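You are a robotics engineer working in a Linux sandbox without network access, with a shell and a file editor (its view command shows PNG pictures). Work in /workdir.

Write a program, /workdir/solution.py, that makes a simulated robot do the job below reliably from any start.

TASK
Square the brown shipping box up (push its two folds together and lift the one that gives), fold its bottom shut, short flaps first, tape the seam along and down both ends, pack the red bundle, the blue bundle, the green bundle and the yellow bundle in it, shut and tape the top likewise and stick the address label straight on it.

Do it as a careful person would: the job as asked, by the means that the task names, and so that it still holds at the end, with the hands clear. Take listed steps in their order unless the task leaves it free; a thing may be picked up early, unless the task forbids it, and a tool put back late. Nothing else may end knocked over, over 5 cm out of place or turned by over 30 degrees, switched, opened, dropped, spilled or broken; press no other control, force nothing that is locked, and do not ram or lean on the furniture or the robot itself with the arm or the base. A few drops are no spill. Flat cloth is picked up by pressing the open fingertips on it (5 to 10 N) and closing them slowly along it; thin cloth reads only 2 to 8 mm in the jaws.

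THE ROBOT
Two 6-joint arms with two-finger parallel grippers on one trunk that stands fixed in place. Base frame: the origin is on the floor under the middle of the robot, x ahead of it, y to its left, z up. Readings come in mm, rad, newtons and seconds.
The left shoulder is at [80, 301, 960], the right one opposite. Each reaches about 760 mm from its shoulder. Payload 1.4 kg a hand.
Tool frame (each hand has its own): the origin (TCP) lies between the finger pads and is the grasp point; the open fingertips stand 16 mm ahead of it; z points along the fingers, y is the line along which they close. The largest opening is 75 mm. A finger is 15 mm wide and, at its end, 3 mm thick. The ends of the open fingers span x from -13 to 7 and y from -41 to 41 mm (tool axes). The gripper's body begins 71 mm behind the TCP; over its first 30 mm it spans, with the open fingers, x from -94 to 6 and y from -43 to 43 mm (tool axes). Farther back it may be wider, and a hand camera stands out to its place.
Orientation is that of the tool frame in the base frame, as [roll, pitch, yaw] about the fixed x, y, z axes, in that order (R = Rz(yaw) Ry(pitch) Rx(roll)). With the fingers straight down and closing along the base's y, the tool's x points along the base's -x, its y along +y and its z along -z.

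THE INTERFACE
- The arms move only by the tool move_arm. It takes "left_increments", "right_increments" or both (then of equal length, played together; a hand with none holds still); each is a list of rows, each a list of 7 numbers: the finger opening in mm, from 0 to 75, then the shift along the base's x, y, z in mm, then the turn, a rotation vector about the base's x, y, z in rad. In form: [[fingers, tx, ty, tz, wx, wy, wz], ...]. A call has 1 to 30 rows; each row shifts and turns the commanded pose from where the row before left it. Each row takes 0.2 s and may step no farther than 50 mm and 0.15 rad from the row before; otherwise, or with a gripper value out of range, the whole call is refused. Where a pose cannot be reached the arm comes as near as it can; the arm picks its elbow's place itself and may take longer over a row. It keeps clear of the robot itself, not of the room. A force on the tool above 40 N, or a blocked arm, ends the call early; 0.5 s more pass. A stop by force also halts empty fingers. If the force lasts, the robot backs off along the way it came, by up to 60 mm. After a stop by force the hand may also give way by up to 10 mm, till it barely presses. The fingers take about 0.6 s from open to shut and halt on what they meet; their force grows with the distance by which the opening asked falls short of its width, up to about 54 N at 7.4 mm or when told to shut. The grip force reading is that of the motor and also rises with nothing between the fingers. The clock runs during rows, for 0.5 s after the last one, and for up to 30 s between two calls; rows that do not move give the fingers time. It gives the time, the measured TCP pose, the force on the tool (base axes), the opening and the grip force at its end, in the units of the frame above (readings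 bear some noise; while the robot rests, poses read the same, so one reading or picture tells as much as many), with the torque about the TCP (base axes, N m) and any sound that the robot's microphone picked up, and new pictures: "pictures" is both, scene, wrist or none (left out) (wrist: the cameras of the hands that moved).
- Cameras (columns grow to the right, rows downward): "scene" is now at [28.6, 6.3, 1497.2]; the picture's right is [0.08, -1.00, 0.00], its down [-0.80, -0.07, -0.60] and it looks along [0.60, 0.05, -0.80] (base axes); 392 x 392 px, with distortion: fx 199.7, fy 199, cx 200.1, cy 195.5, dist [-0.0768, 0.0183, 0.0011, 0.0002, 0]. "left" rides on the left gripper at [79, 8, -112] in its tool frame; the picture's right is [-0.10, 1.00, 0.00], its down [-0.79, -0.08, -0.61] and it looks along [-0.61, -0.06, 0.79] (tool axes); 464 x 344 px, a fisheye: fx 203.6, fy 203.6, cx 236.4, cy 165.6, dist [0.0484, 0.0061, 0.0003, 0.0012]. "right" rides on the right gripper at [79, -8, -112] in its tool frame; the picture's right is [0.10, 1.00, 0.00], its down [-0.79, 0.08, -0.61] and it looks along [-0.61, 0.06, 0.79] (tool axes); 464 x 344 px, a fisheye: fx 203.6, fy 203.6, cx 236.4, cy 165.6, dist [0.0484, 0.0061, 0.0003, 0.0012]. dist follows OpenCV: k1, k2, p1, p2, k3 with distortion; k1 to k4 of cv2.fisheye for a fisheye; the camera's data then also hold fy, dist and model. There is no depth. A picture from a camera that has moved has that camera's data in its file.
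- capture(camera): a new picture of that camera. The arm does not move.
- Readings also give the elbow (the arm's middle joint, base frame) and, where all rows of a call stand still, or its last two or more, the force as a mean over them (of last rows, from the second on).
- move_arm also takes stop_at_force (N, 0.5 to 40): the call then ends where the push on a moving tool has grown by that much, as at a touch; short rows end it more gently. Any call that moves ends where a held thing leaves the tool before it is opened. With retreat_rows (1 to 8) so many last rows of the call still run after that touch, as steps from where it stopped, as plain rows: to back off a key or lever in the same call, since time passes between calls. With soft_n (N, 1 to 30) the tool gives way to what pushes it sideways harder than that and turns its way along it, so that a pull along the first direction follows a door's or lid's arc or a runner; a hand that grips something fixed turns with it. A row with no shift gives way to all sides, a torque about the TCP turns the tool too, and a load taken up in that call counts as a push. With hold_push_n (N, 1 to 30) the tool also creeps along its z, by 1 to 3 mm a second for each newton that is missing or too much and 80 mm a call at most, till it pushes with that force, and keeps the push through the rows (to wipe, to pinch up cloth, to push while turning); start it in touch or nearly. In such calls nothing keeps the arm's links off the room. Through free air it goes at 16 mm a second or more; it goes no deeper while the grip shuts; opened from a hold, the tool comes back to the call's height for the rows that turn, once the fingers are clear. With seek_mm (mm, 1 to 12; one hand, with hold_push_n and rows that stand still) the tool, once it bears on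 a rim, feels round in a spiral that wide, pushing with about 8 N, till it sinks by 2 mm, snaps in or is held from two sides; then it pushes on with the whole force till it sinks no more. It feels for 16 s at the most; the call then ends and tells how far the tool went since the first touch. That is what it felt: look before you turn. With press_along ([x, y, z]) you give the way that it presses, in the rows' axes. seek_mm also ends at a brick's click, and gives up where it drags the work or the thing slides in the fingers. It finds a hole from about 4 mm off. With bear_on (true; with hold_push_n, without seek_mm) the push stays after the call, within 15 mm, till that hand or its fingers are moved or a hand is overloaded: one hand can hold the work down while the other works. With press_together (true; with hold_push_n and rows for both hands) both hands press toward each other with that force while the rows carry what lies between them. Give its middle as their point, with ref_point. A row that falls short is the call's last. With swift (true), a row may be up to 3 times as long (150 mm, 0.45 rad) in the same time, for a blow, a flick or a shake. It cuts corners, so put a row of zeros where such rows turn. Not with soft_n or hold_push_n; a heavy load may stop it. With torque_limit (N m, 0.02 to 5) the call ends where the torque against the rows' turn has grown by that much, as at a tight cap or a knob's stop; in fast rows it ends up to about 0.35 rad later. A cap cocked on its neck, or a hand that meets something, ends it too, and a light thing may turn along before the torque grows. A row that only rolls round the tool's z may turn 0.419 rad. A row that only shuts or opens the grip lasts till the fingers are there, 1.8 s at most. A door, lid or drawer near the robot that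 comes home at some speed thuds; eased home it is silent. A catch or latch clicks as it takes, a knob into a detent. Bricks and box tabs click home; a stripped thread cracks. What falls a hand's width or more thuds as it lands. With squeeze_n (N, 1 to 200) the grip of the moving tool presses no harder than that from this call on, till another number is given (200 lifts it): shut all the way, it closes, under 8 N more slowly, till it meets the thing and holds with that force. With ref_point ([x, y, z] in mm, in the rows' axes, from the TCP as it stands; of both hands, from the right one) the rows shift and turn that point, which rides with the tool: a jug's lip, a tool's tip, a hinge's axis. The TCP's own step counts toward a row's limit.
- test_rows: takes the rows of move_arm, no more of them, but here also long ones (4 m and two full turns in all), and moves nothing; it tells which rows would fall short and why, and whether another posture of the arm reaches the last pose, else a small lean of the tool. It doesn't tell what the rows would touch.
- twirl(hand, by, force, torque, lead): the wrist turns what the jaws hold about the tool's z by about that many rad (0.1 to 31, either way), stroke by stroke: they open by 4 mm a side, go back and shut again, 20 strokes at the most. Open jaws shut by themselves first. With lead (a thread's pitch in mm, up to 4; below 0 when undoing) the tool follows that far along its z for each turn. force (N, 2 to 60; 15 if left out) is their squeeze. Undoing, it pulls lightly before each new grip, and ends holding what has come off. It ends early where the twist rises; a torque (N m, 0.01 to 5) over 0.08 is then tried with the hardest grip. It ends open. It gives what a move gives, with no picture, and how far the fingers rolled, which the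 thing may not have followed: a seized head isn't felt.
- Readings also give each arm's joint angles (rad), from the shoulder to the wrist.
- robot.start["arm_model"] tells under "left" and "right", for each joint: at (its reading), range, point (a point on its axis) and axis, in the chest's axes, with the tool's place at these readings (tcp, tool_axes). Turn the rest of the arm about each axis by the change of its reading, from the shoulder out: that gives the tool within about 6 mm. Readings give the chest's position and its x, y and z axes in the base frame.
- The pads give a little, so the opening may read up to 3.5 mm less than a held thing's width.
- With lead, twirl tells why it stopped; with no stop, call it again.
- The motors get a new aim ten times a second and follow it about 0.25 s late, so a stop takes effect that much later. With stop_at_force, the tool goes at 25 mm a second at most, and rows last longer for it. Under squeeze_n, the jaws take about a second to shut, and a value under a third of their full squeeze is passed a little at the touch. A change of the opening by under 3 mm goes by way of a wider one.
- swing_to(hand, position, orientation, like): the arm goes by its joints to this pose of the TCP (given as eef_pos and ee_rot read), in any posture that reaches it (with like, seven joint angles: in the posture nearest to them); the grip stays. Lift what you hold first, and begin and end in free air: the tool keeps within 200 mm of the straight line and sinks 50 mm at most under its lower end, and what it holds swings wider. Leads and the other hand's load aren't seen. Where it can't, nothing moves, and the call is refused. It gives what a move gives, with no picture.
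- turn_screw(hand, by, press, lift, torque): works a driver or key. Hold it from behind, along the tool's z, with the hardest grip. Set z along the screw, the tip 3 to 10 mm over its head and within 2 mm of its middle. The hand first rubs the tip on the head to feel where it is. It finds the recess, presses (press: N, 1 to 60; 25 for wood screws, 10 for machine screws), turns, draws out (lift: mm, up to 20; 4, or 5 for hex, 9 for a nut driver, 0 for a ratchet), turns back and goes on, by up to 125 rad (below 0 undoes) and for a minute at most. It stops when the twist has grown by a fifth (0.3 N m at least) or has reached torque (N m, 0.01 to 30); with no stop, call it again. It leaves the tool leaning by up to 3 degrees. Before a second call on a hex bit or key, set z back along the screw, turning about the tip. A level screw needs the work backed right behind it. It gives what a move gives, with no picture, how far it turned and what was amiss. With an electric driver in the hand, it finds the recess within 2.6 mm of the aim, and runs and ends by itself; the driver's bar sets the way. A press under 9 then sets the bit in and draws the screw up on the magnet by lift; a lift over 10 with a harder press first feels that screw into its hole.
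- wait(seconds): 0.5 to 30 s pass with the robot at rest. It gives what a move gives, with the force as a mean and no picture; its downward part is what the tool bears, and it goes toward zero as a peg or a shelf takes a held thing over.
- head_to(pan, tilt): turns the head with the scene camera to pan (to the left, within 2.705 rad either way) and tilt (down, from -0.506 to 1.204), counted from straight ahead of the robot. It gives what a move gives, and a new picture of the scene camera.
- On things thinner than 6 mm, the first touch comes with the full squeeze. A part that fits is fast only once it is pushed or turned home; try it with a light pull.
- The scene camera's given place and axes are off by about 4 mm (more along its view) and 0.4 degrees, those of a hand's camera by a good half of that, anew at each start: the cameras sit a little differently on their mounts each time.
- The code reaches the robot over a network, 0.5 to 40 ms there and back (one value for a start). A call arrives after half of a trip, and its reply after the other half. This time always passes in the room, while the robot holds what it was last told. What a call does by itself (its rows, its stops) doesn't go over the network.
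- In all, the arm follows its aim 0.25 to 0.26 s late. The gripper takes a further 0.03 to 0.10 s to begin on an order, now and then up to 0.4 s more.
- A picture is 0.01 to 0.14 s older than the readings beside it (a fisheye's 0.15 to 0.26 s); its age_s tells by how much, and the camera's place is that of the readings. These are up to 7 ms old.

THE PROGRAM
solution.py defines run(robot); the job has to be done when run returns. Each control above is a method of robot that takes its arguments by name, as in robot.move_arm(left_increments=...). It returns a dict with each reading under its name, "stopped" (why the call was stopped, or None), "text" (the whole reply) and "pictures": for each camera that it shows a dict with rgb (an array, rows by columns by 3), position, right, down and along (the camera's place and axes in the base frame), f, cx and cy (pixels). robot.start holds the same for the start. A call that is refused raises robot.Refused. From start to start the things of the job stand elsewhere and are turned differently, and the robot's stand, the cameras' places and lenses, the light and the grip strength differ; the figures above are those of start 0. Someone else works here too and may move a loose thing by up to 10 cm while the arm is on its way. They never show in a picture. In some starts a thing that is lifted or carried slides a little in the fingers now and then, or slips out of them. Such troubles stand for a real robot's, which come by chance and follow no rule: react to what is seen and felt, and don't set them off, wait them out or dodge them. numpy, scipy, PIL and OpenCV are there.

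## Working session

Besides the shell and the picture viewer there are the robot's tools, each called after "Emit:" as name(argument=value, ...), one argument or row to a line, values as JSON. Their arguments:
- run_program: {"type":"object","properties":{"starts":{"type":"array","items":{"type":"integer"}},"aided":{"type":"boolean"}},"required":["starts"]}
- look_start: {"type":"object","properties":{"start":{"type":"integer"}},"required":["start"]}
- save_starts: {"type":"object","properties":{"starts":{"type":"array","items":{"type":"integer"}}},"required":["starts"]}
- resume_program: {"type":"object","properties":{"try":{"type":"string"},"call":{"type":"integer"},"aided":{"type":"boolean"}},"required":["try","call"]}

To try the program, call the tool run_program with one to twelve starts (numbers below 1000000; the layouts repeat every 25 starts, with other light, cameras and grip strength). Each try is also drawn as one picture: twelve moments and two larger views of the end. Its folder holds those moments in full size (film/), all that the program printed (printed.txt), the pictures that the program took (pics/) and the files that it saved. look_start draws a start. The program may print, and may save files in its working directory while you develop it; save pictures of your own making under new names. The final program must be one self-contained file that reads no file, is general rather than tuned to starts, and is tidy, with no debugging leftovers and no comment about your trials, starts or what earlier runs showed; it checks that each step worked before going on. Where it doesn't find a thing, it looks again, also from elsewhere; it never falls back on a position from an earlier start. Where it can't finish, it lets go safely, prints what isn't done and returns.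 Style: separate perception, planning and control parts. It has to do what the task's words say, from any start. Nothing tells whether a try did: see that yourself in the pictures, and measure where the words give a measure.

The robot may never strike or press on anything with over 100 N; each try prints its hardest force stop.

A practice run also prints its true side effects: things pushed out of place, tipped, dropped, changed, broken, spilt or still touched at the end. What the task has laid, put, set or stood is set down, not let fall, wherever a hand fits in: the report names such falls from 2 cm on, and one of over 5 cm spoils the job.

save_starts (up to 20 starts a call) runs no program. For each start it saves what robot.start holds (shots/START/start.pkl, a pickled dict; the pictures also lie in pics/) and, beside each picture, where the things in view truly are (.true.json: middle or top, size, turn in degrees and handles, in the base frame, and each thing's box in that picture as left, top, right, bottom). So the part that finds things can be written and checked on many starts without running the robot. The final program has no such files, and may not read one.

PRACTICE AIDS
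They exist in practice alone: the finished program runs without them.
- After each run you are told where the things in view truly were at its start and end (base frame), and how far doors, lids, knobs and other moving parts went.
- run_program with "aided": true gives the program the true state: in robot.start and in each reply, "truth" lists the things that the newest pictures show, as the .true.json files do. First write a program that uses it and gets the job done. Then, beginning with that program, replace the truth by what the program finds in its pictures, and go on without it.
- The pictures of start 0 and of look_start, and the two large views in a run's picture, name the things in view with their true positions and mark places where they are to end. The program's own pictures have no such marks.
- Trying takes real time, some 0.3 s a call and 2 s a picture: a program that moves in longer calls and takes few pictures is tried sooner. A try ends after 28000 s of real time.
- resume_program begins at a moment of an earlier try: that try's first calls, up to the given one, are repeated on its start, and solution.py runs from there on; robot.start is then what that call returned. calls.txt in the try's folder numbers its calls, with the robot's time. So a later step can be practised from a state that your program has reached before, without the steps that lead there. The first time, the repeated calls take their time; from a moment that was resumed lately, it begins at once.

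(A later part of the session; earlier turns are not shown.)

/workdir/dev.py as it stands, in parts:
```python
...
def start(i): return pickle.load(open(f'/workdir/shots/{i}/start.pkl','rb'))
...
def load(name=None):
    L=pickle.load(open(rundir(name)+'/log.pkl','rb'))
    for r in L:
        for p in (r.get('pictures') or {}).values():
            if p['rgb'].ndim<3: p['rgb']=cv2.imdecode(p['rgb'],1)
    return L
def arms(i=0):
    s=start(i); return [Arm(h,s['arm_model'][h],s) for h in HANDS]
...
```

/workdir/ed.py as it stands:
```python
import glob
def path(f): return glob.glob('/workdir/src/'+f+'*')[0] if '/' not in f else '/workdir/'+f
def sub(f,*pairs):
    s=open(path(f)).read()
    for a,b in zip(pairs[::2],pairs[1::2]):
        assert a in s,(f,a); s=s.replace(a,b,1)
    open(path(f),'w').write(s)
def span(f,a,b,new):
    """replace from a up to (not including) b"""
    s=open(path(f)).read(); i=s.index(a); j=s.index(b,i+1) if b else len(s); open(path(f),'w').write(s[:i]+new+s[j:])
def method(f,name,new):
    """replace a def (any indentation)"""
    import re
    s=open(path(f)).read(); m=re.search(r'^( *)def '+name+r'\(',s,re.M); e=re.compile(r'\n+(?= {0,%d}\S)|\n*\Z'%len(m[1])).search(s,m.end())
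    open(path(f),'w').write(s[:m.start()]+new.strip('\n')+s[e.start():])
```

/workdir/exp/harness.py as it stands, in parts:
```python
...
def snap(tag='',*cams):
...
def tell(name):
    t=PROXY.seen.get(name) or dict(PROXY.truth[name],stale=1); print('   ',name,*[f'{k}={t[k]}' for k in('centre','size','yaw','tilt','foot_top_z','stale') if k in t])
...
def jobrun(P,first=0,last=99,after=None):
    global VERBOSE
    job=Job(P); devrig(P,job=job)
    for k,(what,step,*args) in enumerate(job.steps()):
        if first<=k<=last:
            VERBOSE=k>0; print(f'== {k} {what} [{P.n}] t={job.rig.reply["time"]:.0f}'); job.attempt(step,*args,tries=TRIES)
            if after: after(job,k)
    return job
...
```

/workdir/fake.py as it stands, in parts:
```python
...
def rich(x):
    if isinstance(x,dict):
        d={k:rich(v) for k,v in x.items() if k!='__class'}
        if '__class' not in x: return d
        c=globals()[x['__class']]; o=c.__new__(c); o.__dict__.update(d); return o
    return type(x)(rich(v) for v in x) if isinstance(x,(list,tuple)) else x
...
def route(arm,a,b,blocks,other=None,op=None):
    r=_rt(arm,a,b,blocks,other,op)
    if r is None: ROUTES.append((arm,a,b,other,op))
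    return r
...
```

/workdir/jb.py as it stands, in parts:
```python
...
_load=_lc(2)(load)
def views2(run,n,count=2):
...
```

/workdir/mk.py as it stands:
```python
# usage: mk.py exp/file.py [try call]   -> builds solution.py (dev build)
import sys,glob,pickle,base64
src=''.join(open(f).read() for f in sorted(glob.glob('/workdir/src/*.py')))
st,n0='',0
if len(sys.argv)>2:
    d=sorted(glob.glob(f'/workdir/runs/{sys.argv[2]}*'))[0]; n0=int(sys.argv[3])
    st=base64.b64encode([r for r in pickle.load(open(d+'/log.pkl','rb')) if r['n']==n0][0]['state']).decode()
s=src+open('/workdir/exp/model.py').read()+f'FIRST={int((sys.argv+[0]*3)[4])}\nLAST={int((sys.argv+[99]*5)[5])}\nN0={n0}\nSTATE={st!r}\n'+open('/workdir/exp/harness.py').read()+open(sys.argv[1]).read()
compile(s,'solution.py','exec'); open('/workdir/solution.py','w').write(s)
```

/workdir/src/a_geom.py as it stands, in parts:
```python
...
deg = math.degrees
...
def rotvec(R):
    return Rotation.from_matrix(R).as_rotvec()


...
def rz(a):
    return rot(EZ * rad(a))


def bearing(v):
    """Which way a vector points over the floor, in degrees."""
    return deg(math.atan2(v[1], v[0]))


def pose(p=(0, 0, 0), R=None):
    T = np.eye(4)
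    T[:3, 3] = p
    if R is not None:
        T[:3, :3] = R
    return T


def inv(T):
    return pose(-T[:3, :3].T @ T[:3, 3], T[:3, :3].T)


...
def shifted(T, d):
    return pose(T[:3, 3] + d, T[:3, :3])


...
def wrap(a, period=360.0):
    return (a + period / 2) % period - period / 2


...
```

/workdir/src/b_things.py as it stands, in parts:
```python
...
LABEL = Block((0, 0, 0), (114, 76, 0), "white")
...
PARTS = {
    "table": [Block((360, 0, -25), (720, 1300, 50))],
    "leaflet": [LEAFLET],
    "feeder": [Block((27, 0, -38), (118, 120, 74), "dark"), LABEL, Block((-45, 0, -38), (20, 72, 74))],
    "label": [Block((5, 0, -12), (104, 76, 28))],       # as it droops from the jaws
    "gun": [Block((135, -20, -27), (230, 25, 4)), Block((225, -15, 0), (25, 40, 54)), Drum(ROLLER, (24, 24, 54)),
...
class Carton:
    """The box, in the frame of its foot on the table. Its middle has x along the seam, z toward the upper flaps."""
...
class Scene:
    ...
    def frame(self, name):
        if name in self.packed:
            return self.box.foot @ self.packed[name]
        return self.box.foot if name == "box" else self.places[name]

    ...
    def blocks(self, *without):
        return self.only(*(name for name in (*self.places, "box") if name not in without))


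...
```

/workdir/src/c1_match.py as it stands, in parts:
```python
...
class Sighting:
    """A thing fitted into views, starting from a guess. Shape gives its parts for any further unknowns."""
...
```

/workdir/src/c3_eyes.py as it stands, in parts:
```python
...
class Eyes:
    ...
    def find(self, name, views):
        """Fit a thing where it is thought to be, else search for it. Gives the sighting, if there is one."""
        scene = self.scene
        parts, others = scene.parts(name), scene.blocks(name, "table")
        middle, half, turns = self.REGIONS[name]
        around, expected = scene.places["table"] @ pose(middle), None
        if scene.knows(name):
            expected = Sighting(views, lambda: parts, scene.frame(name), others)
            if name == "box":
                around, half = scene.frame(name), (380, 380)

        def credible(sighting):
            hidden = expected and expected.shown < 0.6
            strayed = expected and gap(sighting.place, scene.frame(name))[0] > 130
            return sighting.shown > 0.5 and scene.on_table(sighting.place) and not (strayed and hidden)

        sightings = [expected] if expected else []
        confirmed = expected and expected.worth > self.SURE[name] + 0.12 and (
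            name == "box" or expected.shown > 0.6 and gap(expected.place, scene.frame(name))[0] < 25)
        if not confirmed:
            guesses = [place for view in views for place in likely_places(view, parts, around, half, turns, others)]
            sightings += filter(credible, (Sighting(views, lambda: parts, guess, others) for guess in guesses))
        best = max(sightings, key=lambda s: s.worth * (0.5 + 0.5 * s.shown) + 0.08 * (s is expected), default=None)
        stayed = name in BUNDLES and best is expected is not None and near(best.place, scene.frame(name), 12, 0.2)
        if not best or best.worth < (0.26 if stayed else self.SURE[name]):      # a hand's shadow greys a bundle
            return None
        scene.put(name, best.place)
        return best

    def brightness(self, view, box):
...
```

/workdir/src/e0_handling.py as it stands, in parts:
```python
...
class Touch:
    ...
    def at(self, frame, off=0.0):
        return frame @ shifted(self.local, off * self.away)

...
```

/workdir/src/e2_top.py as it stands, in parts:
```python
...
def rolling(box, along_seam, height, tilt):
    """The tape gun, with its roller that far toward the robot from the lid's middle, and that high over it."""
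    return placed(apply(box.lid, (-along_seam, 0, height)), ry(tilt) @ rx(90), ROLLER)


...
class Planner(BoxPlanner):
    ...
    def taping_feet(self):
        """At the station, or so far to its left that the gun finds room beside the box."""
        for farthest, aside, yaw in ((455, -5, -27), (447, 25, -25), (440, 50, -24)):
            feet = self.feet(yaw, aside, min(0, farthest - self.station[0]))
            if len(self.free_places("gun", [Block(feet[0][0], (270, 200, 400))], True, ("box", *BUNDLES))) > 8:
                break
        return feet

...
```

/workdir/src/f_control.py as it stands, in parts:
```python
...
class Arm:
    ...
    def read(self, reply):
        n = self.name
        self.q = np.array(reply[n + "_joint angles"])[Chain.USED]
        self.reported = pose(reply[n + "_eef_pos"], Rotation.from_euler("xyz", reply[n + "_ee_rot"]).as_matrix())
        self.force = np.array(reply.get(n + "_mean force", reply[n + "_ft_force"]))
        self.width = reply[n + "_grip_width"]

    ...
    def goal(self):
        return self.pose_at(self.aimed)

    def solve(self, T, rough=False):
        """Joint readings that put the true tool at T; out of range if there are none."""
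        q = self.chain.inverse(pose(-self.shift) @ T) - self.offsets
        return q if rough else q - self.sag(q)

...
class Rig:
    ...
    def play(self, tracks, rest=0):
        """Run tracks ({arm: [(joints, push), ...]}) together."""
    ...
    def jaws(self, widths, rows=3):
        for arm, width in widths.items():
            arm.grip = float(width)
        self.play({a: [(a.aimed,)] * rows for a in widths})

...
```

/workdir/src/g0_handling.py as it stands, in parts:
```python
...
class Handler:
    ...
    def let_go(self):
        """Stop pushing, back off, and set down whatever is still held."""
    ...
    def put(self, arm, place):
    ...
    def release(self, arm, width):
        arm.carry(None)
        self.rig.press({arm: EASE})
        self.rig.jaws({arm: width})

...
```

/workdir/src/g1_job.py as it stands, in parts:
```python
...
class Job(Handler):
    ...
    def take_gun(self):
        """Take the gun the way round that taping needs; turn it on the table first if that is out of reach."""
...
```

View /workdir/tmp/a.png

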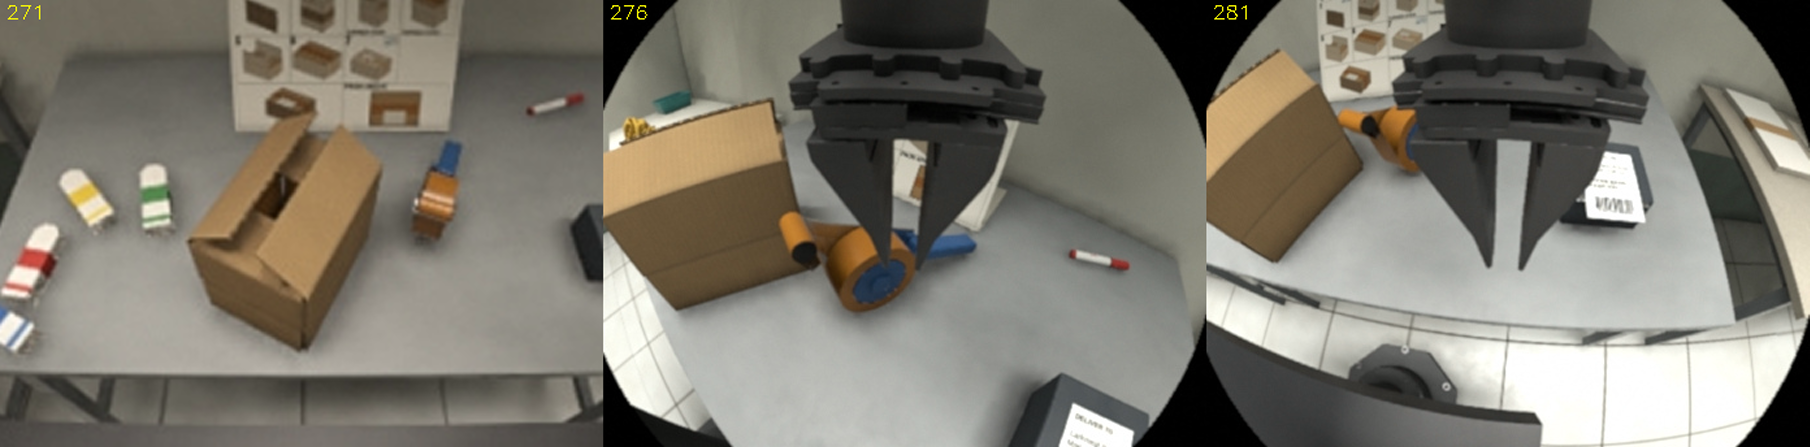

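```bash
cd /workdir; cat > labq.py <<'E'
exec(open('/workdir/dev.py').read())
sys.path.insert(0,'/workdir')
from fake import rich,truths
a=arms()[1]; rows=[]
for d in sorted(x for g in sys.argv[1:] for x in glob.glob(f'/workdir/runs/{g}*')):
    L=pickle.load(open(d+'/log.pkl','rb'))
    S=[(r,pickle.loads(r['state'])) for r in L[-130:] if r.get('state')]
    H=[(r,s) for r,s in S if s['right']['thing']=='label']
    if not H: continue
    def tr(name,rs): return [t for r in rs for t in r.get('truth',[]) or [] if t['name']==name]
    f0=tr('address label',L[:H[0][0]['n']-3-L[0]['n']])[-1]['yaw']+90
    st=rich(H[0][1]); fe=wrap(bearing(st['scene']['places']['feeder'][:3,0])-f0)
    r,s=H[-1]; st=rich(s); after=L[r['n']-L[0]['n']:][:22]
    by=wrap(tr('brown shipping box',after)[0]['yaw'],180); be=wrap(st['scene']['box'].yaw-by)
    a.__dict__.update(st['right']); a.read(r); he=deg(rotvec(a.pose[:3,:3]@a.goal[:3,:3].T)[2])
    r0,s0=[(x,y) for x,y in S if x['n']==H[0][0]['n']-1][0]; a.__dict__.update(rich(s0)['right']); a.read(r0); h0=deg(rotvec(a.pose[:3,:3]@a.goal[:3,:3].T)[2])
    err=wrap(tr('address label',after)[-1]['yaw']+90-by)
    hov=tr('address label',[x for x,_ in H[3:]]); 
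    rows.append((err,-fe,be,he,-h0)); print(d[-11:].lstrip('/'),'err %4.0f | feeder %4.1f box %4.1f hand %4.1f grasp %4.1f rest %4.1f'%(*rows[-1],err-sum(rows[-1][1:])),'turn %.0f'%bearing(st['right']['grasp'][:3,2]),[t['yaw']+90-by for t in hov][-1:])
R=np.array(rows); print(R.mean(0),R.std(0),(R[:,0]-R[:,1:].sum(1)).mean(),(R[:,0]-R[:,1:].sum(1)).std())
E
python3 labq.py 061 063 064
```

```text
061_start38 err    0 | feeder -2.6 box  0.8 hand -0.2 grasp  0.7 rest  1.2 turn 38 [0.0]
061_start39 err    1 | feeder -0.4 box  1.7 hand -0.2 grasp  0.1 rest -0.3 turn 38 [1.0]
061_start50 err   -1 | feeder -1.5 box  0.7 hand -0.4 grasp -0.4 rest  0.6 turn 20 [-1.0]
061_start52 err   -2 | feeder -1.5 box  0.2 hand -0.3 grasp -0.3 rest -0.1 turn 38 [-1.0]
061_start53 err   -3 | feeder -1.6 box  0.5 hand  0.1 grasp -0.8 rest -1.2 turn 30 [-3.0]
061_start54 err    1 | feeder -0.8 box  1.2 hand  0.0 grasp  0.2 rest  0.4 turn 38 [0.0]
061_start55 err   -2 | feeder -2.9 box  1.9 hand -0.3 grasp  1.8 rest -2.5 turn 38 [-2.0]
061_start56 err    0 | feeder -1.6 box  1.5 hand -0.2 grasp  0.1 rest  0.3 turn 38 [0.0]
061_start57 err   -3 | feeder -2.8 box  0.6 hand -0.5 grasp  1.7 rest -2.0 turn 38 [-2.0]
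061_start58 err    1 | feeder -0.8 box  0.8 hand  0.1 grasp  0.4 rest  0.4 turn 20 [0.0]
061_start59 err   -1 | feeder -0.6 box  0.2 hand -0.1 grasp  0.1 rest -0.6 turn 20 [-1.0]
063_start61 err   -1 | feeder -2.0 box  0.7 hand -0.0 grasp  0.5 rest -0.2 turn 30 [0.0]
063_start62 err    0 | feeder -1.6 box  1.4 hand -0.6 grasp  0.3 rest  0.4 turn 20 [0.0]
063_start63 err    0 | feeder -1.9 box  1.1 hand -0.2 grasp  0.8 rest  0.3 turn 38 [0.0]
063_start64 err    0 | feeder -0.6 box  1.4 hand -0.5 grasp  0.5 rest -0.7 turn 38 [1.0]
063_start75 err   -3 | feeder -3.6 box  1.2 hand -0.4 grasp -0.2 rest  0.0 turn 20 [-3.0]
063_start76 err   -2 | feeder -1.1 box  0.7 hand -0.1 grasp -0.1 rest -1.4 turn 20 [-2.0]
063_start78 err   -3 | feeder -0.7 box  0.5 hand -0.3 grasp -0.8 rest -1.7 turn 38 [-2.0]
064_start51 err   -1 | feeder -2.3 box  1.8 hand -0.2 grasp -0.2 rest -0.1 turn 45 [-1.0]
064_start60 err   -3 | feeder -2.4 box  0.4 hand -0.1 grasp -0.3 rest -0.5 turn 38 [-3.0]
064_start77 err   -2 | feeder -1.8 box  0.5 hand -0.2 grasp -0.5 rest -0.1 turn 38 [-2.0]
064_start79 err   -2 | feeder -1.2 box  0.7 hand -0.2 grasp -0.7 rest -0.6 turn 38 [-2.0]
064_start80 err   -1 | feeder -3.2 box  1.4 hand -0.2 grasp  1.1 rest -0.1 turn 30 [-1.0]
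064_start81 err   -3 | feeder -2.4 box  0.5 hand -0.3 grasp -0.6 rest -0.2 turn 20 [-3.0]
064_start82 err    0 | feeder -1.5 box  0.4 hand  0.1 grasp  1.0 rest  0.1 turn 38 [-1.0]
064_start83 err    2 | feeder  0.2 box  1.2 hand -0.4 grasp  0.3 rest  0.7 turn 20 [1.0]
064_start84 err   -2 | feeder -1.8 box  0.9 hand -0.1 grasp -0.1 rest -0.9 turn 20 [-2.0]
064_start85 err   -6 | feeder -1.8 box  1.5 hand -0.1 grasp -1.1 rest -4.5 turn 38 [-6.0]
064_start87 err    0 | feeder -1.5 box  1.2 hand -0.1 grasp  0.0 rest  0.4 turn 20 [0.0]
[-1.24 -1.67  0.95 -0.21  0.12] [1.67 0.87 0.47 0.18 0.71] -0.43794248097179167 1.1314868315182196
```

```bash
cd /workdir && cat > tmp/q.py <<'E'
exec(open('/workdir/jb.py').read())
rows=[]
for d in sorted(glob.glob('/workdir/runs/06[134]*')):
    run=d.split('/')[-1]; L=_load(run)
    H=[r['n'] for r in L[-130:] if r.get('state') and pickle.loads(r['state'])['right']['thing']=='label']
    if not H: continue
    n=[r['n'] for r in L if r['n']<H[0] and 'right' in r['pictures']][-1]
    true=[t for r in L[:n] for t in r.get('truth',[]) or [] if t['name']=='address label'][-1]['yaw']+90
    job,vs=views2(run,n); sc=job.scene; F=sc.frame('feeder'); o=sc.blocks('feeder','table')
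    e=lambda T:wrap(bearing(T[:3,0])-true)
    row=[e(F)]+[e(Sighting(v,lambda:p,F,o).place) for p in (PARTS['feeder'],[LABEL]) for v in (vs,vs[:1],vs[1:])]
    n0=[r['n'] for r in L if r['n']<n and 'scene' in r['pictures']][-2]
    job,vs=views2(run,n0,1); row.append(e(Sighting(vs,lambda:[LABEL],F,o).place))
    rows.append(row)
R=np.array(rows); print(R.mean(0),R.std(0),sep='\n')
E
python3 tmp/q.py
```

```text
[ 1.55  1.53  0.99 -0.77  0.64  0.42  0.55  0.77]
[1.73 0.87 0.9  2.84 0.8  0.59 0.91 1.45]
```

```bash
cd /workdir && cat > tmp/q.py <<'E'
exec(open('/workdir/jb.py').read())
rows=[]
for d in sorted(glob.glob('/workdir/runs/06[134]*')):
    run=d.split('/')[-1]; L=_load(run)
    H=[r['n'] for r in L[-130:] if r.get('state') and pickle.loads(r['state'])['right']['thing']=='label']
    if not H: continue
    n=[r['n'] for r in L if r['n']<H[0] and 'right' in r['pictures']][-1]
    true=[t for r in L[:n] for t in r.get('truth',[]) or [] if t['name']=='address label'][-1]
    job,vs=views2(run,n); sc=job.scene; F=sc.frame('feeder'); o=sc.blocks('feeder','table')
    A=Sighting(vs,lambda:PARTS['feeder'],F,o).place; s=Sighting(vs,lambda:[LABEL],A); B=s.place; T=pose(true['centre'],rz(true['yaw']+90))
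    rows.append([*(inv(A)@B)[:2,3],*(inv(T)@A)[:2,3],bearing((inv(T)@A)[:3,0]),bearing((inv(T)@B)[:3,0]),s.worth])
R=np.array(rows); print(R.mean(0),R.std(0),R.min(0),R.max(0),sep='\n')
E
python3 tmp/q.py
```

```text
[ 1.26 -0.38 -4.33 -0.28  1.53  0.51  0.9 ]
[1.45 0.69 3.89 3.65 0.87 0.96 0.03]
[-1.   -2.   -9.78 -7.43 -0.22 -2.04  0.84]
[5.5  1.   4.78 8.77 3.7  2.86 0.95]
```

```bash
cd /workdir && python3 - <<'E'
exec(open('ed.py').read())
sub('c3','''        scene.put(name, best.place)
        return best
''','''        if name == "feeder":        # its own shadow skews its outline, but not the label's
            best.place[:3, :3] = Sighting(views, lambda: [LABEL], best.place).place[:3, :3]
        scene.put(name, best.place)
        return best
''')
E
cat > exp/drop.py <<'E'
def drop(job):
    R=np.random.default_rng(int(abs(PROXY.start['left_eef_pos'][0])*10+abs(PROXY.start['right_eef_pos'][1])*1000))
    rig,a=job.rig,job.right
    job.take_gun()
    box=Carton(job.plan.taping_feet[0][0],upper=Carton.AJAR,lower=[Carton.OPEN,Carton.SHUT][R.integers(2)])
    goal=box.foot@shifted(rolling(box,-168,20,78),(0,-60,0))@a.grasp
    track=route(a,a.aimed,a.solve(goal),job.scene.blocks('box')+[p.at(box.foot) for p in box.parts])
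    if track is None: track=route(a,a.aimed,a.solve(goal),job.scene.blocks())
    n=int(len(track)*R.uniform(.3,.75))
    rig.play({a:list(zip(track[1:n]))}); G=a.pose@inv(a.grasp); print('drop',n,len(track),G[:3,3],G[:3,0],G[:3,2])
    rig.jaws({a:21},rows=5); job.release(a,40); job.let_go(); snap('fallen'); tell('blue tape gun'); print(PROXY.truth['blue tape gun']['handles'])
def main(P):
    job=jobrun(P,0,0); drop(job)
E
python3 mk.py exp/drop.py
```

```text
(no output)
```

Emit:
run_program(
  starts=[0,2,6,8,11,12,31,36],
  aided=true,
)

```text
start 0: the program ran to its end; ended at 109 s after 69 calls; force stops 0; side effects: none; picture: runs/065_start0/film.png
truly, at the start (base frame, mm): red bundle middle [516.0, 282.0, 757.0], turned -23.0 degrees; brown shipping box inside top [465.0, 60.0, 828.0], turned -90.0 degrees; blue bundle middle [388.0, 471.0, 757.0], turned 88.0 degrees; green bundle middle [700.0, 239.0, 757.0], turned 84.0 degrees; yellow bundle middle [550.0, 419.0, 757.0], turned -30.0 degrees; address label middle [569.0, -488.0, 815.0], turned -80.0 degrees; brown shipping box back bottom flap middle [416.0, -110.0, 752.0], turned to 0.0 degrees (shut 90.0, open 0.0); brown shipping box front bottom flap middle [416.0, 60.0, 742.0], turned to 0.0 degrees (shut 90.0, open 0.0); brown shipping box left bottom flap middle [420.0, 95.0, 749.0], turned to 0.0 degrees (shut 90.0, open 0.0); brown shipping box back wall middle [510.0, -110.0, 752.0], turned to 178.0 degrees (shut 90.0, open 0.0); brown shipping box left wall middle [510.0, 95.0, 749.0], turned to 2.0 degrees (shut 90.0, open 0.0); brown shipping box left top flap middle [600.0, 95.0, 749.0], turned to 0.0 degrees (shut 90.0, open 0.0); brown shipping box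 back top flap middle [604.0, -110.0, 752.0], turned to 0.0 degrees (shut 90.0, open 0.0); blue tape gun middle [536.0, -290.0, 769.0], turned -5.0 degrees
truly, at the end (base frame, mm): red bundle middle [516.0, 282.0, 757.0], turned -23.0 degrees; brown shipping box inside top [465.0, 58.0, 833.0], turned -90.0 degrees; blue bundle middle [388.0, 471.0, 757.0], turned 88.0 degrees; green bundle middle [700.0, 239.0, 757.0], turned 84.0 degrees; yellow bundle middle [550.0, 419.0, 757.0], turned -30.0 degrees; address label middle [569.0, -488.0, 815.0], turned -80.0 degrees
truly, parts that move: brown shipping box back bottom flap turns from 90 (shut) to 0 (open) degrees: 0 at the start, 0 to 0.1 on the way, 0.1 at the end; brown shipping box front bottom flap turns from 90 (shut) to 0 (open) degrees: 0 at the start, 0 to 0.1 on the way, 0.1 at the end; brown shipping box left bottom flap turns from 90 (shut) to 0 (open) degrees: 0 at the start, 0 to 0 on the way, 0 at the end; brown shipping box back wall turns from 90 (shut) to 0 (open) degrees: 178 at the start, 178 to 178 on the way, 178 at the end; brown shipping box left wall turns from 90 (shut) to 0 (open) degrees: 2 at the start, 2 to 2 on the way, 2 at the end; brown shipping box left top flap turns from 90 (shut) to 0 (open) degrees: 0 at the start, 0 to 0 on the way, -0 at the end; brown shipping box back top flap turns from 90 (shut) to 0 (open) degrees: 0 at the start, 0 to 0 on the way, 0 at the end; brown shipping box front top flap turns from 90 (shut) to 0 (open) degrees: 0 at the start, 0 to 0 on the way, 0 at the end

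start 2: the program ran to its end; ended at 108 s after 67 calls; force stops 0; side effects: none; picture: runs/065_start2/film.png
truly, at the start (base frame, mm): red bundle middle [523.0, 386.0, 757.0], turned -17.0 degrees; brown shipping box inside top [391.0, 93.0, 828.0], turned -97.0 degrees; blue bundle middle [322.0, 364.0, 757.0], turned 124.0 degrees; green bundle middle [534.0, 267.0, 757.0], turned 179.0 degrees; yellow bundle middle [424.0, 489.0, 757.0], turned 170.0 degrees; address label middle [500.0, -427.0, 815.0], turned -103.0 degrees; blue tape gun middle [436.0, -279.0, 769.0], turned -1.0 degrees; label feeder middle [525.0, -433.0, 777.0], turned -103.0 degrees; brown shipping box right bottom flap middle [322.0, -106.0, 745.0], turned to -0.0 degrees (shut 90.0, open 0.0); brown shipping box right wall middle [411.0, -116.0, 745.0], turned to 2.0 degrees (shut 90.0, open 0.0); brown shipping box back bottom flap middle [322.0, -70.0, 752.0], turned to 0.0 degrees (shut 90.0, open 0.0); brown shipping box back wall middle [416.0, -81.0, 752.0], turned to 178.0 degrees (shut 90.0, open 0.0); brown shipping box back top flap middle [509.0, -92.0, 752.0], turned to 0.0 degrees (shut 90.0, open 0.0)
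truly, at the end (base frame, mm): red bundle middle [523.0, 386.0, 757.0], turned -17.0 degrees; brown shipping box inside top [388.0, 109.0, 829.0], turned -101.0 degrees; blue bundle middle [322.0, 364.0, 757.0], turned 124.0 degrees; green bundle middle [534.0, 267.0, 757.0], turned 179.0 degrees; yellow bundle middle [424.0, 489.0, 757.0], turned 170.0 degrees; address label middle [500.0, -427.0, 815.0], turned -103.0 degrees; label feeder middle [525.0, -433.0, 777.0], turned -103.0 degrees
truly, parts that move: brown shipping box right bottom flap turns from 90 (shut) to 0 (open) degrees: -0 at the start, -0 to 0.1 on the way, 0.1 at the end; brown shipping box right wall turns from 90 (shut) to 0 (open) degrees: 2 at the start, 2 to 2 on the way, 2 at the end; brown shipping box back bottom flap turns from 90 (shut) to 0 (open) degrees: 0 at the start, 0 to 0.2 on the way, 0.2 at the end; brown shipping box back wall turns from 90 (shut) to 0 (open) degrees: 178 at the start, 178 to 178 on the way, 178 at the end; brown shipping box back top flap turns from 90 (shut) to 0 (open) degrees: 0 at the start, 0 to 0.4 on the way, 0.4 at the end; brown shipping box left bottom flap turns from 90 (shut) to 0 (open) degrees: 0 at the start, 0 to 0 on the way, 0 at the end; brown shipping box front bottom flap turns from 90 (shut) to 0 (open) degrees: 0 at the start, 0 to 0 on the way, 0 at the end; brown shipping box left wall turns from 90 (shut) to 0 (open) degrees: 2 at the start, 2 to 2 on the way, 2 at the end

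start 6: the program ran to its end; ended at 109 s after 65 calls; force stops 0; side effects: none; picture: runs/065_start6/film.png
truly, at the start (base frame, mm): red bundle middle [571.0, 227.0, 757.0], turned -179.0 degrees; brown shipping box inside top [415.0, 60.0, 828.0], turned -90.0 degrees; blue bundle middle [379.0, 372.0, 757.0], turned 169.0 degrees; green bundle middle [566.0, 431.0, 757.0], turned 16.0 degrees; yellow bundle middle [589.0, 305.0, 757.0], turned 177.0 degrees; address label middle [435.0, -470.0, 815.0], turned -90.0 degrees; brown shipping box back bottom flap middle [366.0, -110.0, 752.0], turned to 0.0 degrees (shut 90.0, open 0.0); brown shipping box front bottom flap middle [366.0, 60.0, 742.0], turned to 0.0 degrees (shut 90.0, open 0.0); brown shipping box left bottom flap middle [370.0, 95.0, 749.0], turned to 0.0 degrees (shut 90.0, open 0.0); brown shipping box back wall middle [460.0, -110.0, 752.0], turned to 178.0 degrees (shut 90.0, open 0.0); brown shipping box left wall middle [460.0, 95.0, 749.0], turned to 2.0 degrees (shut 90.0, open 0.0); brown shipping box back top flap middle [554.0, -110.0, 752.0], turned to 0.0 degrees (shut 90.0, open 0.0); brown shipping box front top flap middle [554.0, 60.0, 742.0], turned to 0.0 degrees (shut 90.0, open 0.0); brown shipping box left top flap middle [550.0, 95.0, 749.0], turned to 0.0 degrees (shut 90.0, open 0.0); blue tape gun middle [473.0, -326.0, 769.0], turned 2.0 degrees
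truly, at the end (base frame, mm): brown shipping box middle [460.0, 60.0, 746.0], turned -90.0 degrees; red bundle middle [571.0, 227.0, 757.0], turned -179.0 degrees; brown shipping box inside top [415.0, 57.0, 833.0], turned -90.0 degrees; blue bundle middle [379.0, 372.0, 757.0], turned 169.0 degrees; green bundle middle [566.0, 431.0, 757.0], turned 16.0 degrees; yellow bundle middle [589.0, 305.0, 757.0], turned 177.0 degrees; address label middle [435.0, -470.0, 815.0], turned -90.0 degrees; label feeder middle [461.0, -470.0, 777.0], turned -90.0 degrees
truly, parts that move: brown shipping box back bottom flap turns from 90 (shut) to 0 (open) degrees: 0 at the start, 0 to 0.1 on the way, 0.1 at the end; brown shipping box front bottom flap turns from 90 (shut) to 0 (open) degrees: 0 at the start, 0 to 0 on the way, 0 at the end; brown shipping box left bottom flap turns from 90 (shut) to 0 (open) degrees: 0 at the start, 0 to 0 on the way, 0 at the end; brown shipping box back wall turns from 90 (shut) to 0 (open) degrees: 178 at the start, 178 to 178 on the way, 178 at the end; brown shipping box left wall turns from 90 (shut) to 0 (open) degrees: 2 at the start, 2 to 2 on the way, 2 at the end; brown shipping box back top flap turns from 90 (shut) to 0 (open) degrees: 0 at the start, 0 to 0.1 on the way, 0.1 at the end; brown shipping box front top flap turns from 90 (shut) to 0 (open) degrees: 0 at the start, 0 to 0 on the way, 0 at the end; brown shipping box left top flap turns from 90 (shut) to 0 (open) degrees: 0 at the start, 0 to 0 on the way, 0 at the end

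start 8: the program ran to its end; ended at 106 s after 69 calls; force stops 0; side effects: none; picture: runs/065_start8/film.png
truly, at the start (base frame, mm): brown shipping box middle [441.0, 46.0, 742.0], turned -63.0 degrees; red bundle middle [370.0, 320.0, 757.0], turned 34.0 degrees; brown shipping box inside top [402.0, 25.0, 828.0], turned -63.0 degrees; blue bundle middle [444.0, 486.0, 757.0], turned -174.0 degrees; green bundle middle [591.0, 252.0, 757.0], turned 143.0 degrees; yellow bundle middle [657.0, 386.0, 757.0], turned 25.0 degrees; address label middle [402.0, -512.0, 815.0], turned -74.0 degrees; label feeder middle [427.0, -505.0, 777.0], turned -74.0 degrees; blue tape gun middle [500.0, -320.0, 769.0], turned 4.0 degrees; brown shipping box left wall middle [425.0, 77.0, 749.0], turned to 2.0 degrees (shut 90.0, open 0.0); brown shipping box left top flap middle [505.0, 118.0, 749.0], turned to 0.0 degrees (shut 90.0, open 0.0); brown shipping box left bottom flap middle [345.0, 36.0, 749.0], turned to 0.0 degrees (shut 90.0, open 0.0); brown shipping box front top flap middle [525.0, 89.0, 742.0], turned to 0.0 degrees (shut 90.0, open 0.0); brown shipping box right bottom flap middle [455.0, -178.0, 745.0], turned to -0.0 degrees (shut 90.0, open 0.0); brown shipping box back bottom flap middle [436.0, -148.0, 752.0], turned to 0.0 degrees (shut 90.0, open 0.0); brown shipping box front bottom flap middle [358.0, 3.0, 742.0], turned to 0.0 degrees (shut 90.0, open 0.0)
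truly, at the end (base frame, mm): brown shipping box middle [440.0, 46.0, 743.0], turned -63.0 degrees; red bundle middle [370.0, 320.0, 757.0], turned 34.0 degrees; brown shipping box inside top [401.0, 25.0, 830.0], turned -63.0 degrees; blue bundle middle [444.0, 486.0, 757.0], turned -174.0 degrees; green bundle middle [591.0, 252.0, 757.0], turned 143.0 degrees; yellow bundle middle [657.0, 386.0, 757.0], turned 25.0 degrees; address label middle [402.0, -512.0, 815.0], turned -74.0 degrees; label feeder middle [427.0, -505.0, 777.0], turned -74.0 degrees
truly, parts that move: brown shipping box left wall turns from 90 (shut) to 0 (open) degrees: 2 at the start, 2 to 2 on the way, 2 at the end; brown shipping box left top flap turns from 90 (shut) to 0 (open) degrees: 0 at the start, 0 to 0 on the way, 0 at the end; brown shipping box left bottom flap turns from 90 (shut) to 0 (open) degrees: 0 at the start, 0 to 0 on the way, 0 at the end; brown shipping box front top flap turns from 90 (shut) to 0 (open) degrees: 0 at the start, 0 to 0 on the way, 0 at the end; brown shipping box right bottom flap turns from 90 (shut) to 0 (open) degrees: -0 at the start, -0 to -0 on the way, 0 at the end; brown shipping box back bottom flap turns from 90 (shut) to 0 (open) degrees: 0 at the start, 0 to 0.1 on the way, 0.1 at the end; brown shipping box front bottom flap turns from 90 (shut) to 0 (open) degrees: 0 at the start, 0 to 0 on the way, 0 at the end; brown shipping box back wall turns from 90 (shut) to 0 (open) degrees: 178 at the start, 178 to 178 on the way, 178 at the end

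start 11: the program ran to its end; ended at 106 s after 64 calls; force stops 0; side effects: none; picture: runs/065_start11/film.png
truly, at the start (base frame, mm): red bundle middle [451.0, 224.0, 757.0], turned -163.0 degrees; brown shipping box inside top [415.0, 10.0, 828.0], turned -90.0 degrees; blue bundle middle [369.0, 366.0, 757.0], turned 157.0 degrees; green bundle middle [608.0, 211.0, 757.0], turned -112.0 degrees; yellow bundle middle [552.0, 377.0, 757.0], turned 79.0 degrees; address label middle [435.0, -520.0, 815.0], turned -90.0 degrees; brown shipping box back bottom flap middle [366.0, -160.0, 752.0], turned to 0.0 degrees (shut 90.0, open 0.0); brown shipping box front bottom flap middle [366.0, 10.0, 742.0], turned to 0.0 degrees (shut 90.0, open 0.0); brown shipping box back wall middle [460.0, -160.0, 752.0], turned to 178.0 degrees (shut 90.0, open 0.0); brown shipping box left bottom flap middle [370.0, 45.0, 749.0], turned to 0.0 degrees (shut 90.0, open 0.0); brown shipping box left wall middle [460.0, 45.0, 749.0], turned to 2.0 degrees (shut 90.0, open 0.0); brown shipping box back top flap middle [554.0, -160.0, 752.0], turned to 0.0 degrees (shut 90.0, open 0.0); brown shipping box front top flap middle [554.0, 10.0, 742.0], turned to 0.0 degrees (shut 90.0, open 0.0); brown shipping box left top flap middle [550.0, 45.0, 749.0], turned to 0.0 degrees (shut 90.0, open 0.0); blue tape gun middle [474.0, -376.0, 769.0], turned 2.0 degrees
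truly, at the end (base frame, mm): brown shipping box middle [460.0, 10.0, 746.0], turned -90.0 degrees; red bundle middle [451.0, 224.0, 757.0], turned -163.0 degrees; brown shipping box inside top [415.0, 7.0, 833.0], turned -90.0 degrees; blue bundle middle [369.0, 366.0, 757.0], turned 157.0 degrees; green bundle middle [608.0, 211.0, 757.0], turned -112.0 degrees; yellow bundle middle [552.0, 377.0, 757.0], turned 79.0 degrees; address label middle [435.0, -520.0, 815.0], turned -90.0 degrees; label feeder middle [461.0, -520.0, 777.0], turned -90.0 degrees
truly, parts that move: brown shipping box back bottom flap turns from 90 (shut) to 0 (open) degrees: 0 at the start, 0 to 0.1 on the way, 0.1 at the end; brown shipping box front bottom flap turns from 90 (shut) to 0 (open) degrees: 0 at the start, 0 to 0 on the way, 0 at the end; brown shipping box back wall turns from 90 (shut) to 0 (open) degrees: 178 at the start, 178 to 178 on the way, 178 at the end; brown shipping box left bottom flap turns from 90 (shut) to 0 (open) degrees: 0 at the start, 0 to 0 on the way, 0 at the end; brown shipping box left wall turns from 90 (shut) to 0 (open) degrees: 2 at the start, 2 to 2 on the way, 2 at the end; brown shipping box back top flap turns from 90 (shut) to 0 (open) degrees: 0 at the start, 0 to 0.2 on the way, 0.2 at the end; brown shipping box front top flap turns from 90 (shut) to 0 (open) degrees: 0 at the start, 0 to 0 on the way, 0 at the end; brown shipping box left top flap turns from 90 (shut) to 0 (open) degrees: 0 at the start, 0 to 0 on the way, 0 at the end

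start 12: the program ran to its end; ended at 112 s after 70 calls; force stops 0; side effects: none; picture: runs/065_start12/film.png
truly, at the start (base frame, mm): brown shipping box middle [434.0, 64.0, 742.0], turned -64.0 degrees; red bundle middle [368.0, 257.0, 757.0], turned -5.0 degrees; brown shipping box inside top [394.0, 44.0, 828.0], turned -64.0 degrees; blue bundle middle [410.0, 424.0, 757.0], turned -144.0 degrees; green bundle middle [610.0, 252.0, 757.0], turned -4.0 degrees; yellow bundle middle [635.0, 395.0, 757.0], turned 177.0 degrees; address label middle [553.0, -482.0, 815.0], turned -97.0 degrees; brown shipping box front bottom flap middle [349.0, 22.0, 742.0], turned to 0.0 degrees (shut 90.0, open 0.0); brown shipping box left bottom flap middle [337.0, 56.0, 749.0], turned to 0.0 degrees (shut 90.0, open 0.0); brown shipping box back bottom flap middle [424.0, -130.0, 752.0], turned to 0.0 degrees (shut 90.0, open 0.0); brown shipping box left wall middle [418.0, 95.0, 749.0], turned to 2.0 degrees (shut 90.0, open 0.0); brown shipping box back wall middle [508.0, -89.0, 752.0], turned to 178.0 degrees (shut 90.0, open 0.0); brown shipping box left top flap middle [499.0, 135.0, 749.0], turned to 0.0 degrees (shut 90.0, open 0.0); brown shipping box front top flap middle [518.0, 105.0, 742.0], turned to 0.0 degrees (shut 90.0, open 0.0); brown shipping box back top flap middle [593.0, -48.0, 752.0], turned to 0.0 degrees (shut 90.0, open 0.0)
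truly, at the end (base frame, mm): brown shipping box middle [431.0, 75.0, 742.0], turned -65.0 degrees; red bundle middle [368.0, 257.0, 757.0], turned -5.0 degrees; brown shipping box inside top [391.0, 56.0, 829.0], turned -65.0 degrees; blue bundle middle [410.0, 424.0, 757.0], turned -144.0 degrees; green bundle middle [610.0, 252.0, 757.0], turned -4.0 degrees; yellow bundle middle [635.0, 395.0, 757.0], turned 177.0 degrees; address label middle [553.0, -482.0, 815.0], turned -97.0 degrees
truly, parts that move: brown shipping box front bottom flap turns from 90 (shut) to 0 (open) degrees: 0 at the start, 0 to 0.2 on the way, 0.2 at the end; brown shipping box left bottom flap turns from 90 (shut) to 0 (open) degrees: 0 at the start, 0 to 0 on the way, 0 at the end; brown shipping box back bottom flap turns from 90 (shut) to 0 (open) degrees: 0 at the start, 0 to 0.1 on the way, 0.1 at the end; brown shipping box left wall turns from 90 (shut) to 0 (open) degrees: 2 at the start, 2 to 2 on the way, 2 at the end; brown shipping box back wall turns from 90 (shut) to 0 (open) degrees: 178 at the start, 178 to 178 on the way, 178 at the end; brown shipping box left top flap turns from 90 (shut) to 0 (open) degrees: 0 at the start, 0 to 0 on the way, 0 at the end; brown shipping box front top flap turns from 90 (shut) to 0 (open) degrees: 0 at the start, 0 to 0.2 on the way, 0.2 at the end; brown shipping box back top flap turns from 90 (shut) to 0 (open) degrees: 0 at the start, 0 to 0.5 on the way, 0.5 at the end

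start 31: the program ran to its end; ended at 68 s after 42 calls; force stops 0; side effects: none; picture: runs/065_start31/film.png
truly, at the start (base frame, mm): red bundle middle [571.0, 227.0, 757.0], turned -179.0 degrees; brown shipping box inside top [415.0, 60.0, 828.0], turned -90.0 degrees; blue bundle middle [379.0, 372.0, 757.0], turned 169.0 degrees; green bundle middle [566.0, 431.0, 757.0], turned 16.0 degrees; yellow bundle middle [589.0, 305.0, 757.0], turned 177.0 degrees; address label middle [435.0, -470.0, 815.0], turned -90.0 degrees; brown shipping box back bottom flap middle [366.0, -110.0, 752.0], turned to 0.0 degrees (shut 90.0, open 0.0); brown shipping box front bottom flap middle [366.0, 60.0, 742.0], turned to 0.0 degrees (shut 90.0, open 0.0); brown shipping box left bottom flap middle [370.0, 95.0, 749.0], turned to 0.0 degrees (shut 90.0, open 0.0); brown shipping box back wall middle [460.0, -110.0, 752.0], turned to 178.0 degrees (shut 90.0, open 0.0); brown shipping box left wall middle [460.0, 95.0, 749.0], turned to 2.0 degrees (shut 90.0, open 0.0); brown shipping box back top flap middle [554.0, -110.0, 752.0], turned to 0.0 degrees (shut 90.0, open 0.0); brown shipping box front top flap middle [554.0, 60.0, 742.0], turned to 0.0 degrees (shut 90.0, open 0.0); brown shipping box left top flap middle [550.0, 95.0, 749.0], turned to 0.0 degrees (shut 90.0, open 0.0); blue tape gun middle [473.0, -326.0, 769.0], turned 2.0 degrees
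truly, at the end (base frame, mm): brown shipping box middle [460.0, 60.0, 742.0], turned -90.0 degrees; red bundle middle [571.0, 227.0, 757.0], turned -179.0 degrees; brown shipping box inside top [415.0, 60.0, 828.0], turned -90.0 degrees; blue bundle middle [379.0, 372.0, 757.0], turned 169.0 degrees; green bundle middle [566.0, 431.0, 757.0], turned 16.0 degrees; yellow bundle middle [589.0, 305.0, 757.0], turned 177.0 degrees; address label middle [435.0, -470.0, 815.0], turned -90.0 degrees; blue tape gun middle [307.0, -386.0, 769.0], turned 21.0 degrees; label feeder middle [461.0, -470.0, 777.0], turned -90.0 degrees; brown shipping box right bottom flap middle [370.0, -145.0, 745.0], turned to -0.0 degrees (shut 90.0, open 0.0); brown shipping box back bottom flap middle [366.0, -110.0, 752.0], turned to 0.0 degrees (shut 90.0, open 0.0); brown shipping box right wall middle [460.0, -145.0, 745.0], turned to 2.0 degrees (shut 90.0, open 0.0); brown shipping box back wall middle [460.0, -110.0, 752.0], turned to 178.0 degrees (shut 90.0, open 0.0); brown shipping box back top flap middle [554.0, -110.0, 752.0], turned to 0.0 degrees (shut 90.0, open 0.0)
truly, parts that move: brown shipping box back bottom flap turns from 90 (shut) to 0 (open) degrees: 0 at the start, 0 to 0 on the way, 0 at the end; brown shipping box front bottom flap turns from 90 (shut) to 0 (open) degrees: 0 at the start, 0 to 0 on the way, 0 at the end; brown shipping box left bottom flap turns from 90 (shut) to 0 (open) degrees: 0 at the start, 0 to 0 on the way, 0 at the end; brown shipping box back wall turns from 90 (shut) to 0 (open) degrees: 178 at the start, 178 to 178 on the way, 178 at the end; brown shipping box left wall turns from 90 (shut) to 0 (open) degrees: 2 at the start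, 2 to 2 on the way, 2 at the end; brown shipping box back top flap turns from 90 (shut) to 0 (open) degrees: 0 at the start, 0 to 0 on the way, 0 at the end; brown shipping box front top flap turns from 90 (shut) to 0 (open) degrees: 0 at the start, 0 to 0 on the way, 0 at the end; brown shipping box left top flap turns from 90 (shut) to 0 (open) degrees: 0 at the start, 0 to 0 on the way, 0 at the end

start 36: the program ran to its end; ended at 106 s after 64 calls; force stops 0; side effects: none; picture: runs/065_start36/film.png
truly, at the start (base frame, mm): brown shipping box middle [460.0, 10.0, 742.0], turned -90.0 degrees; red bundle middle [451.0, 224.0, 757.0], turned -163.0 degrees; brown shipping box inside top [415.0, 10.0, 828.0], turned -90.0 degrees; blue bundle middle [369.0, 366.0, 757.0], turned 157.0 degrees; green bundle middle [608.0, 211.0, 757.0], turned -113.0 degrees; yellow bundle middle [552.0, 377.0, 757.0], turned 79.0 degrees; address label middle [435.0, -520.0, 815.0], turned -90.0 degrees; brown shipping box back bottom flap middle [366.0, -160.0, 752.0], turned to 0.0 degrees (shut 90.0, open 0.0); brown shipping box front bottom flap middle [366.0, 10.0, 742.0], turned to 0.0 degrees (shut 90.0, open 0.0); brown shipping box back wall middle [460.0, -160.0, 752.0], turned to 178.0 degrees (shut 90.0, open 0.0); brown shipping box left bottom flap middle [370.0, 45.0, 749.0], turned to 0.0 degrees (shut 90.0, open 0.0); brown shipping box left wall middle [460.0, 45.0, 749.0], turned to 2.0 degrees (shut 90.0, open 0.0); brown shipping box back top flap middle [554.0, -160.0, 752.0], turned to 0.0 degrees (shut 90.0, open 0.0); brown shipping box front top flap middle [554.0, 10.0, 742.0], turned to 0.0 degrees (shut 90.0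, open 0.0); brown shipping box left top flap middle [550.0, 45.0, 749.0], turned to 0.0 degrees (shut 90.0, open 0.0); blue tape gun middle [473.0, -376.0, 769.0], turned 2.0 degrees
truly, at the end (base frame, mm): brown shipping box middle [460.0, 10.0, 746.0], turned -90.0 degrees; red bundle middle [451.0, 224.0, 757.0], turned -163.0 degrees; brown shipping box inside top [415.0, 7.0, 833.0], turned -90.0 degrees; blue bundle middle [369.0, 366.0, 757.0], turned 157.0 degrees; green bundle middle [608.0, 211.0, 757.0], turned -113.0 degrees; yellow bundle middle [552.0, 377.0, 757.0], turned 79.0 degrees; address label middle [435.0, -520.0, 815.0], turned -90.0 degrees; label feeder middle [461.0, -520.0, 777.0], turned -90.0 degrees
truly, parts that move: brown shipping box back bottom flap turns from 90 (shut) to 0 (open) degrees: 0 at the start, 0 to 0.3 on the way, 0.3 at the end; brown shipping box front bottom flap turns from 90 (shut) to 0 (open) degrees: 0 at the start, 0 to 0 on the way, 0 at the end; brown shipping box back wall turns from 90 (shut) to 0 (open) degrees: 178 at the start, 178 to 178 on the way, 178 at the end; brown shipping box left bottom flap turns from 90 (shut) to 0 (open) degrees: 0 at the start, 0 to 0 on the way, 0 at the end; brown shipping box left wall turns from 90 (shut) to 0 (open) degrees: 2 at the start, 2 to 2 on the way, 2 at the end; brown shipping box back top flap turns from 90 (shut) to 0 (open) degrees: 0 at the start, 0 to 0.1 on the way, 0.1 at the end; brown shipping box front top flap turns from 90 (shut) to 0 (open) degrees: 0 at the start, 0 to 0 on the way, 0 at the end; brown shipping box left top flap turns from 90 (shut) to 0 (open) degrees: 0 at the start, 0 to 0 on the way, 0 at the end
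```

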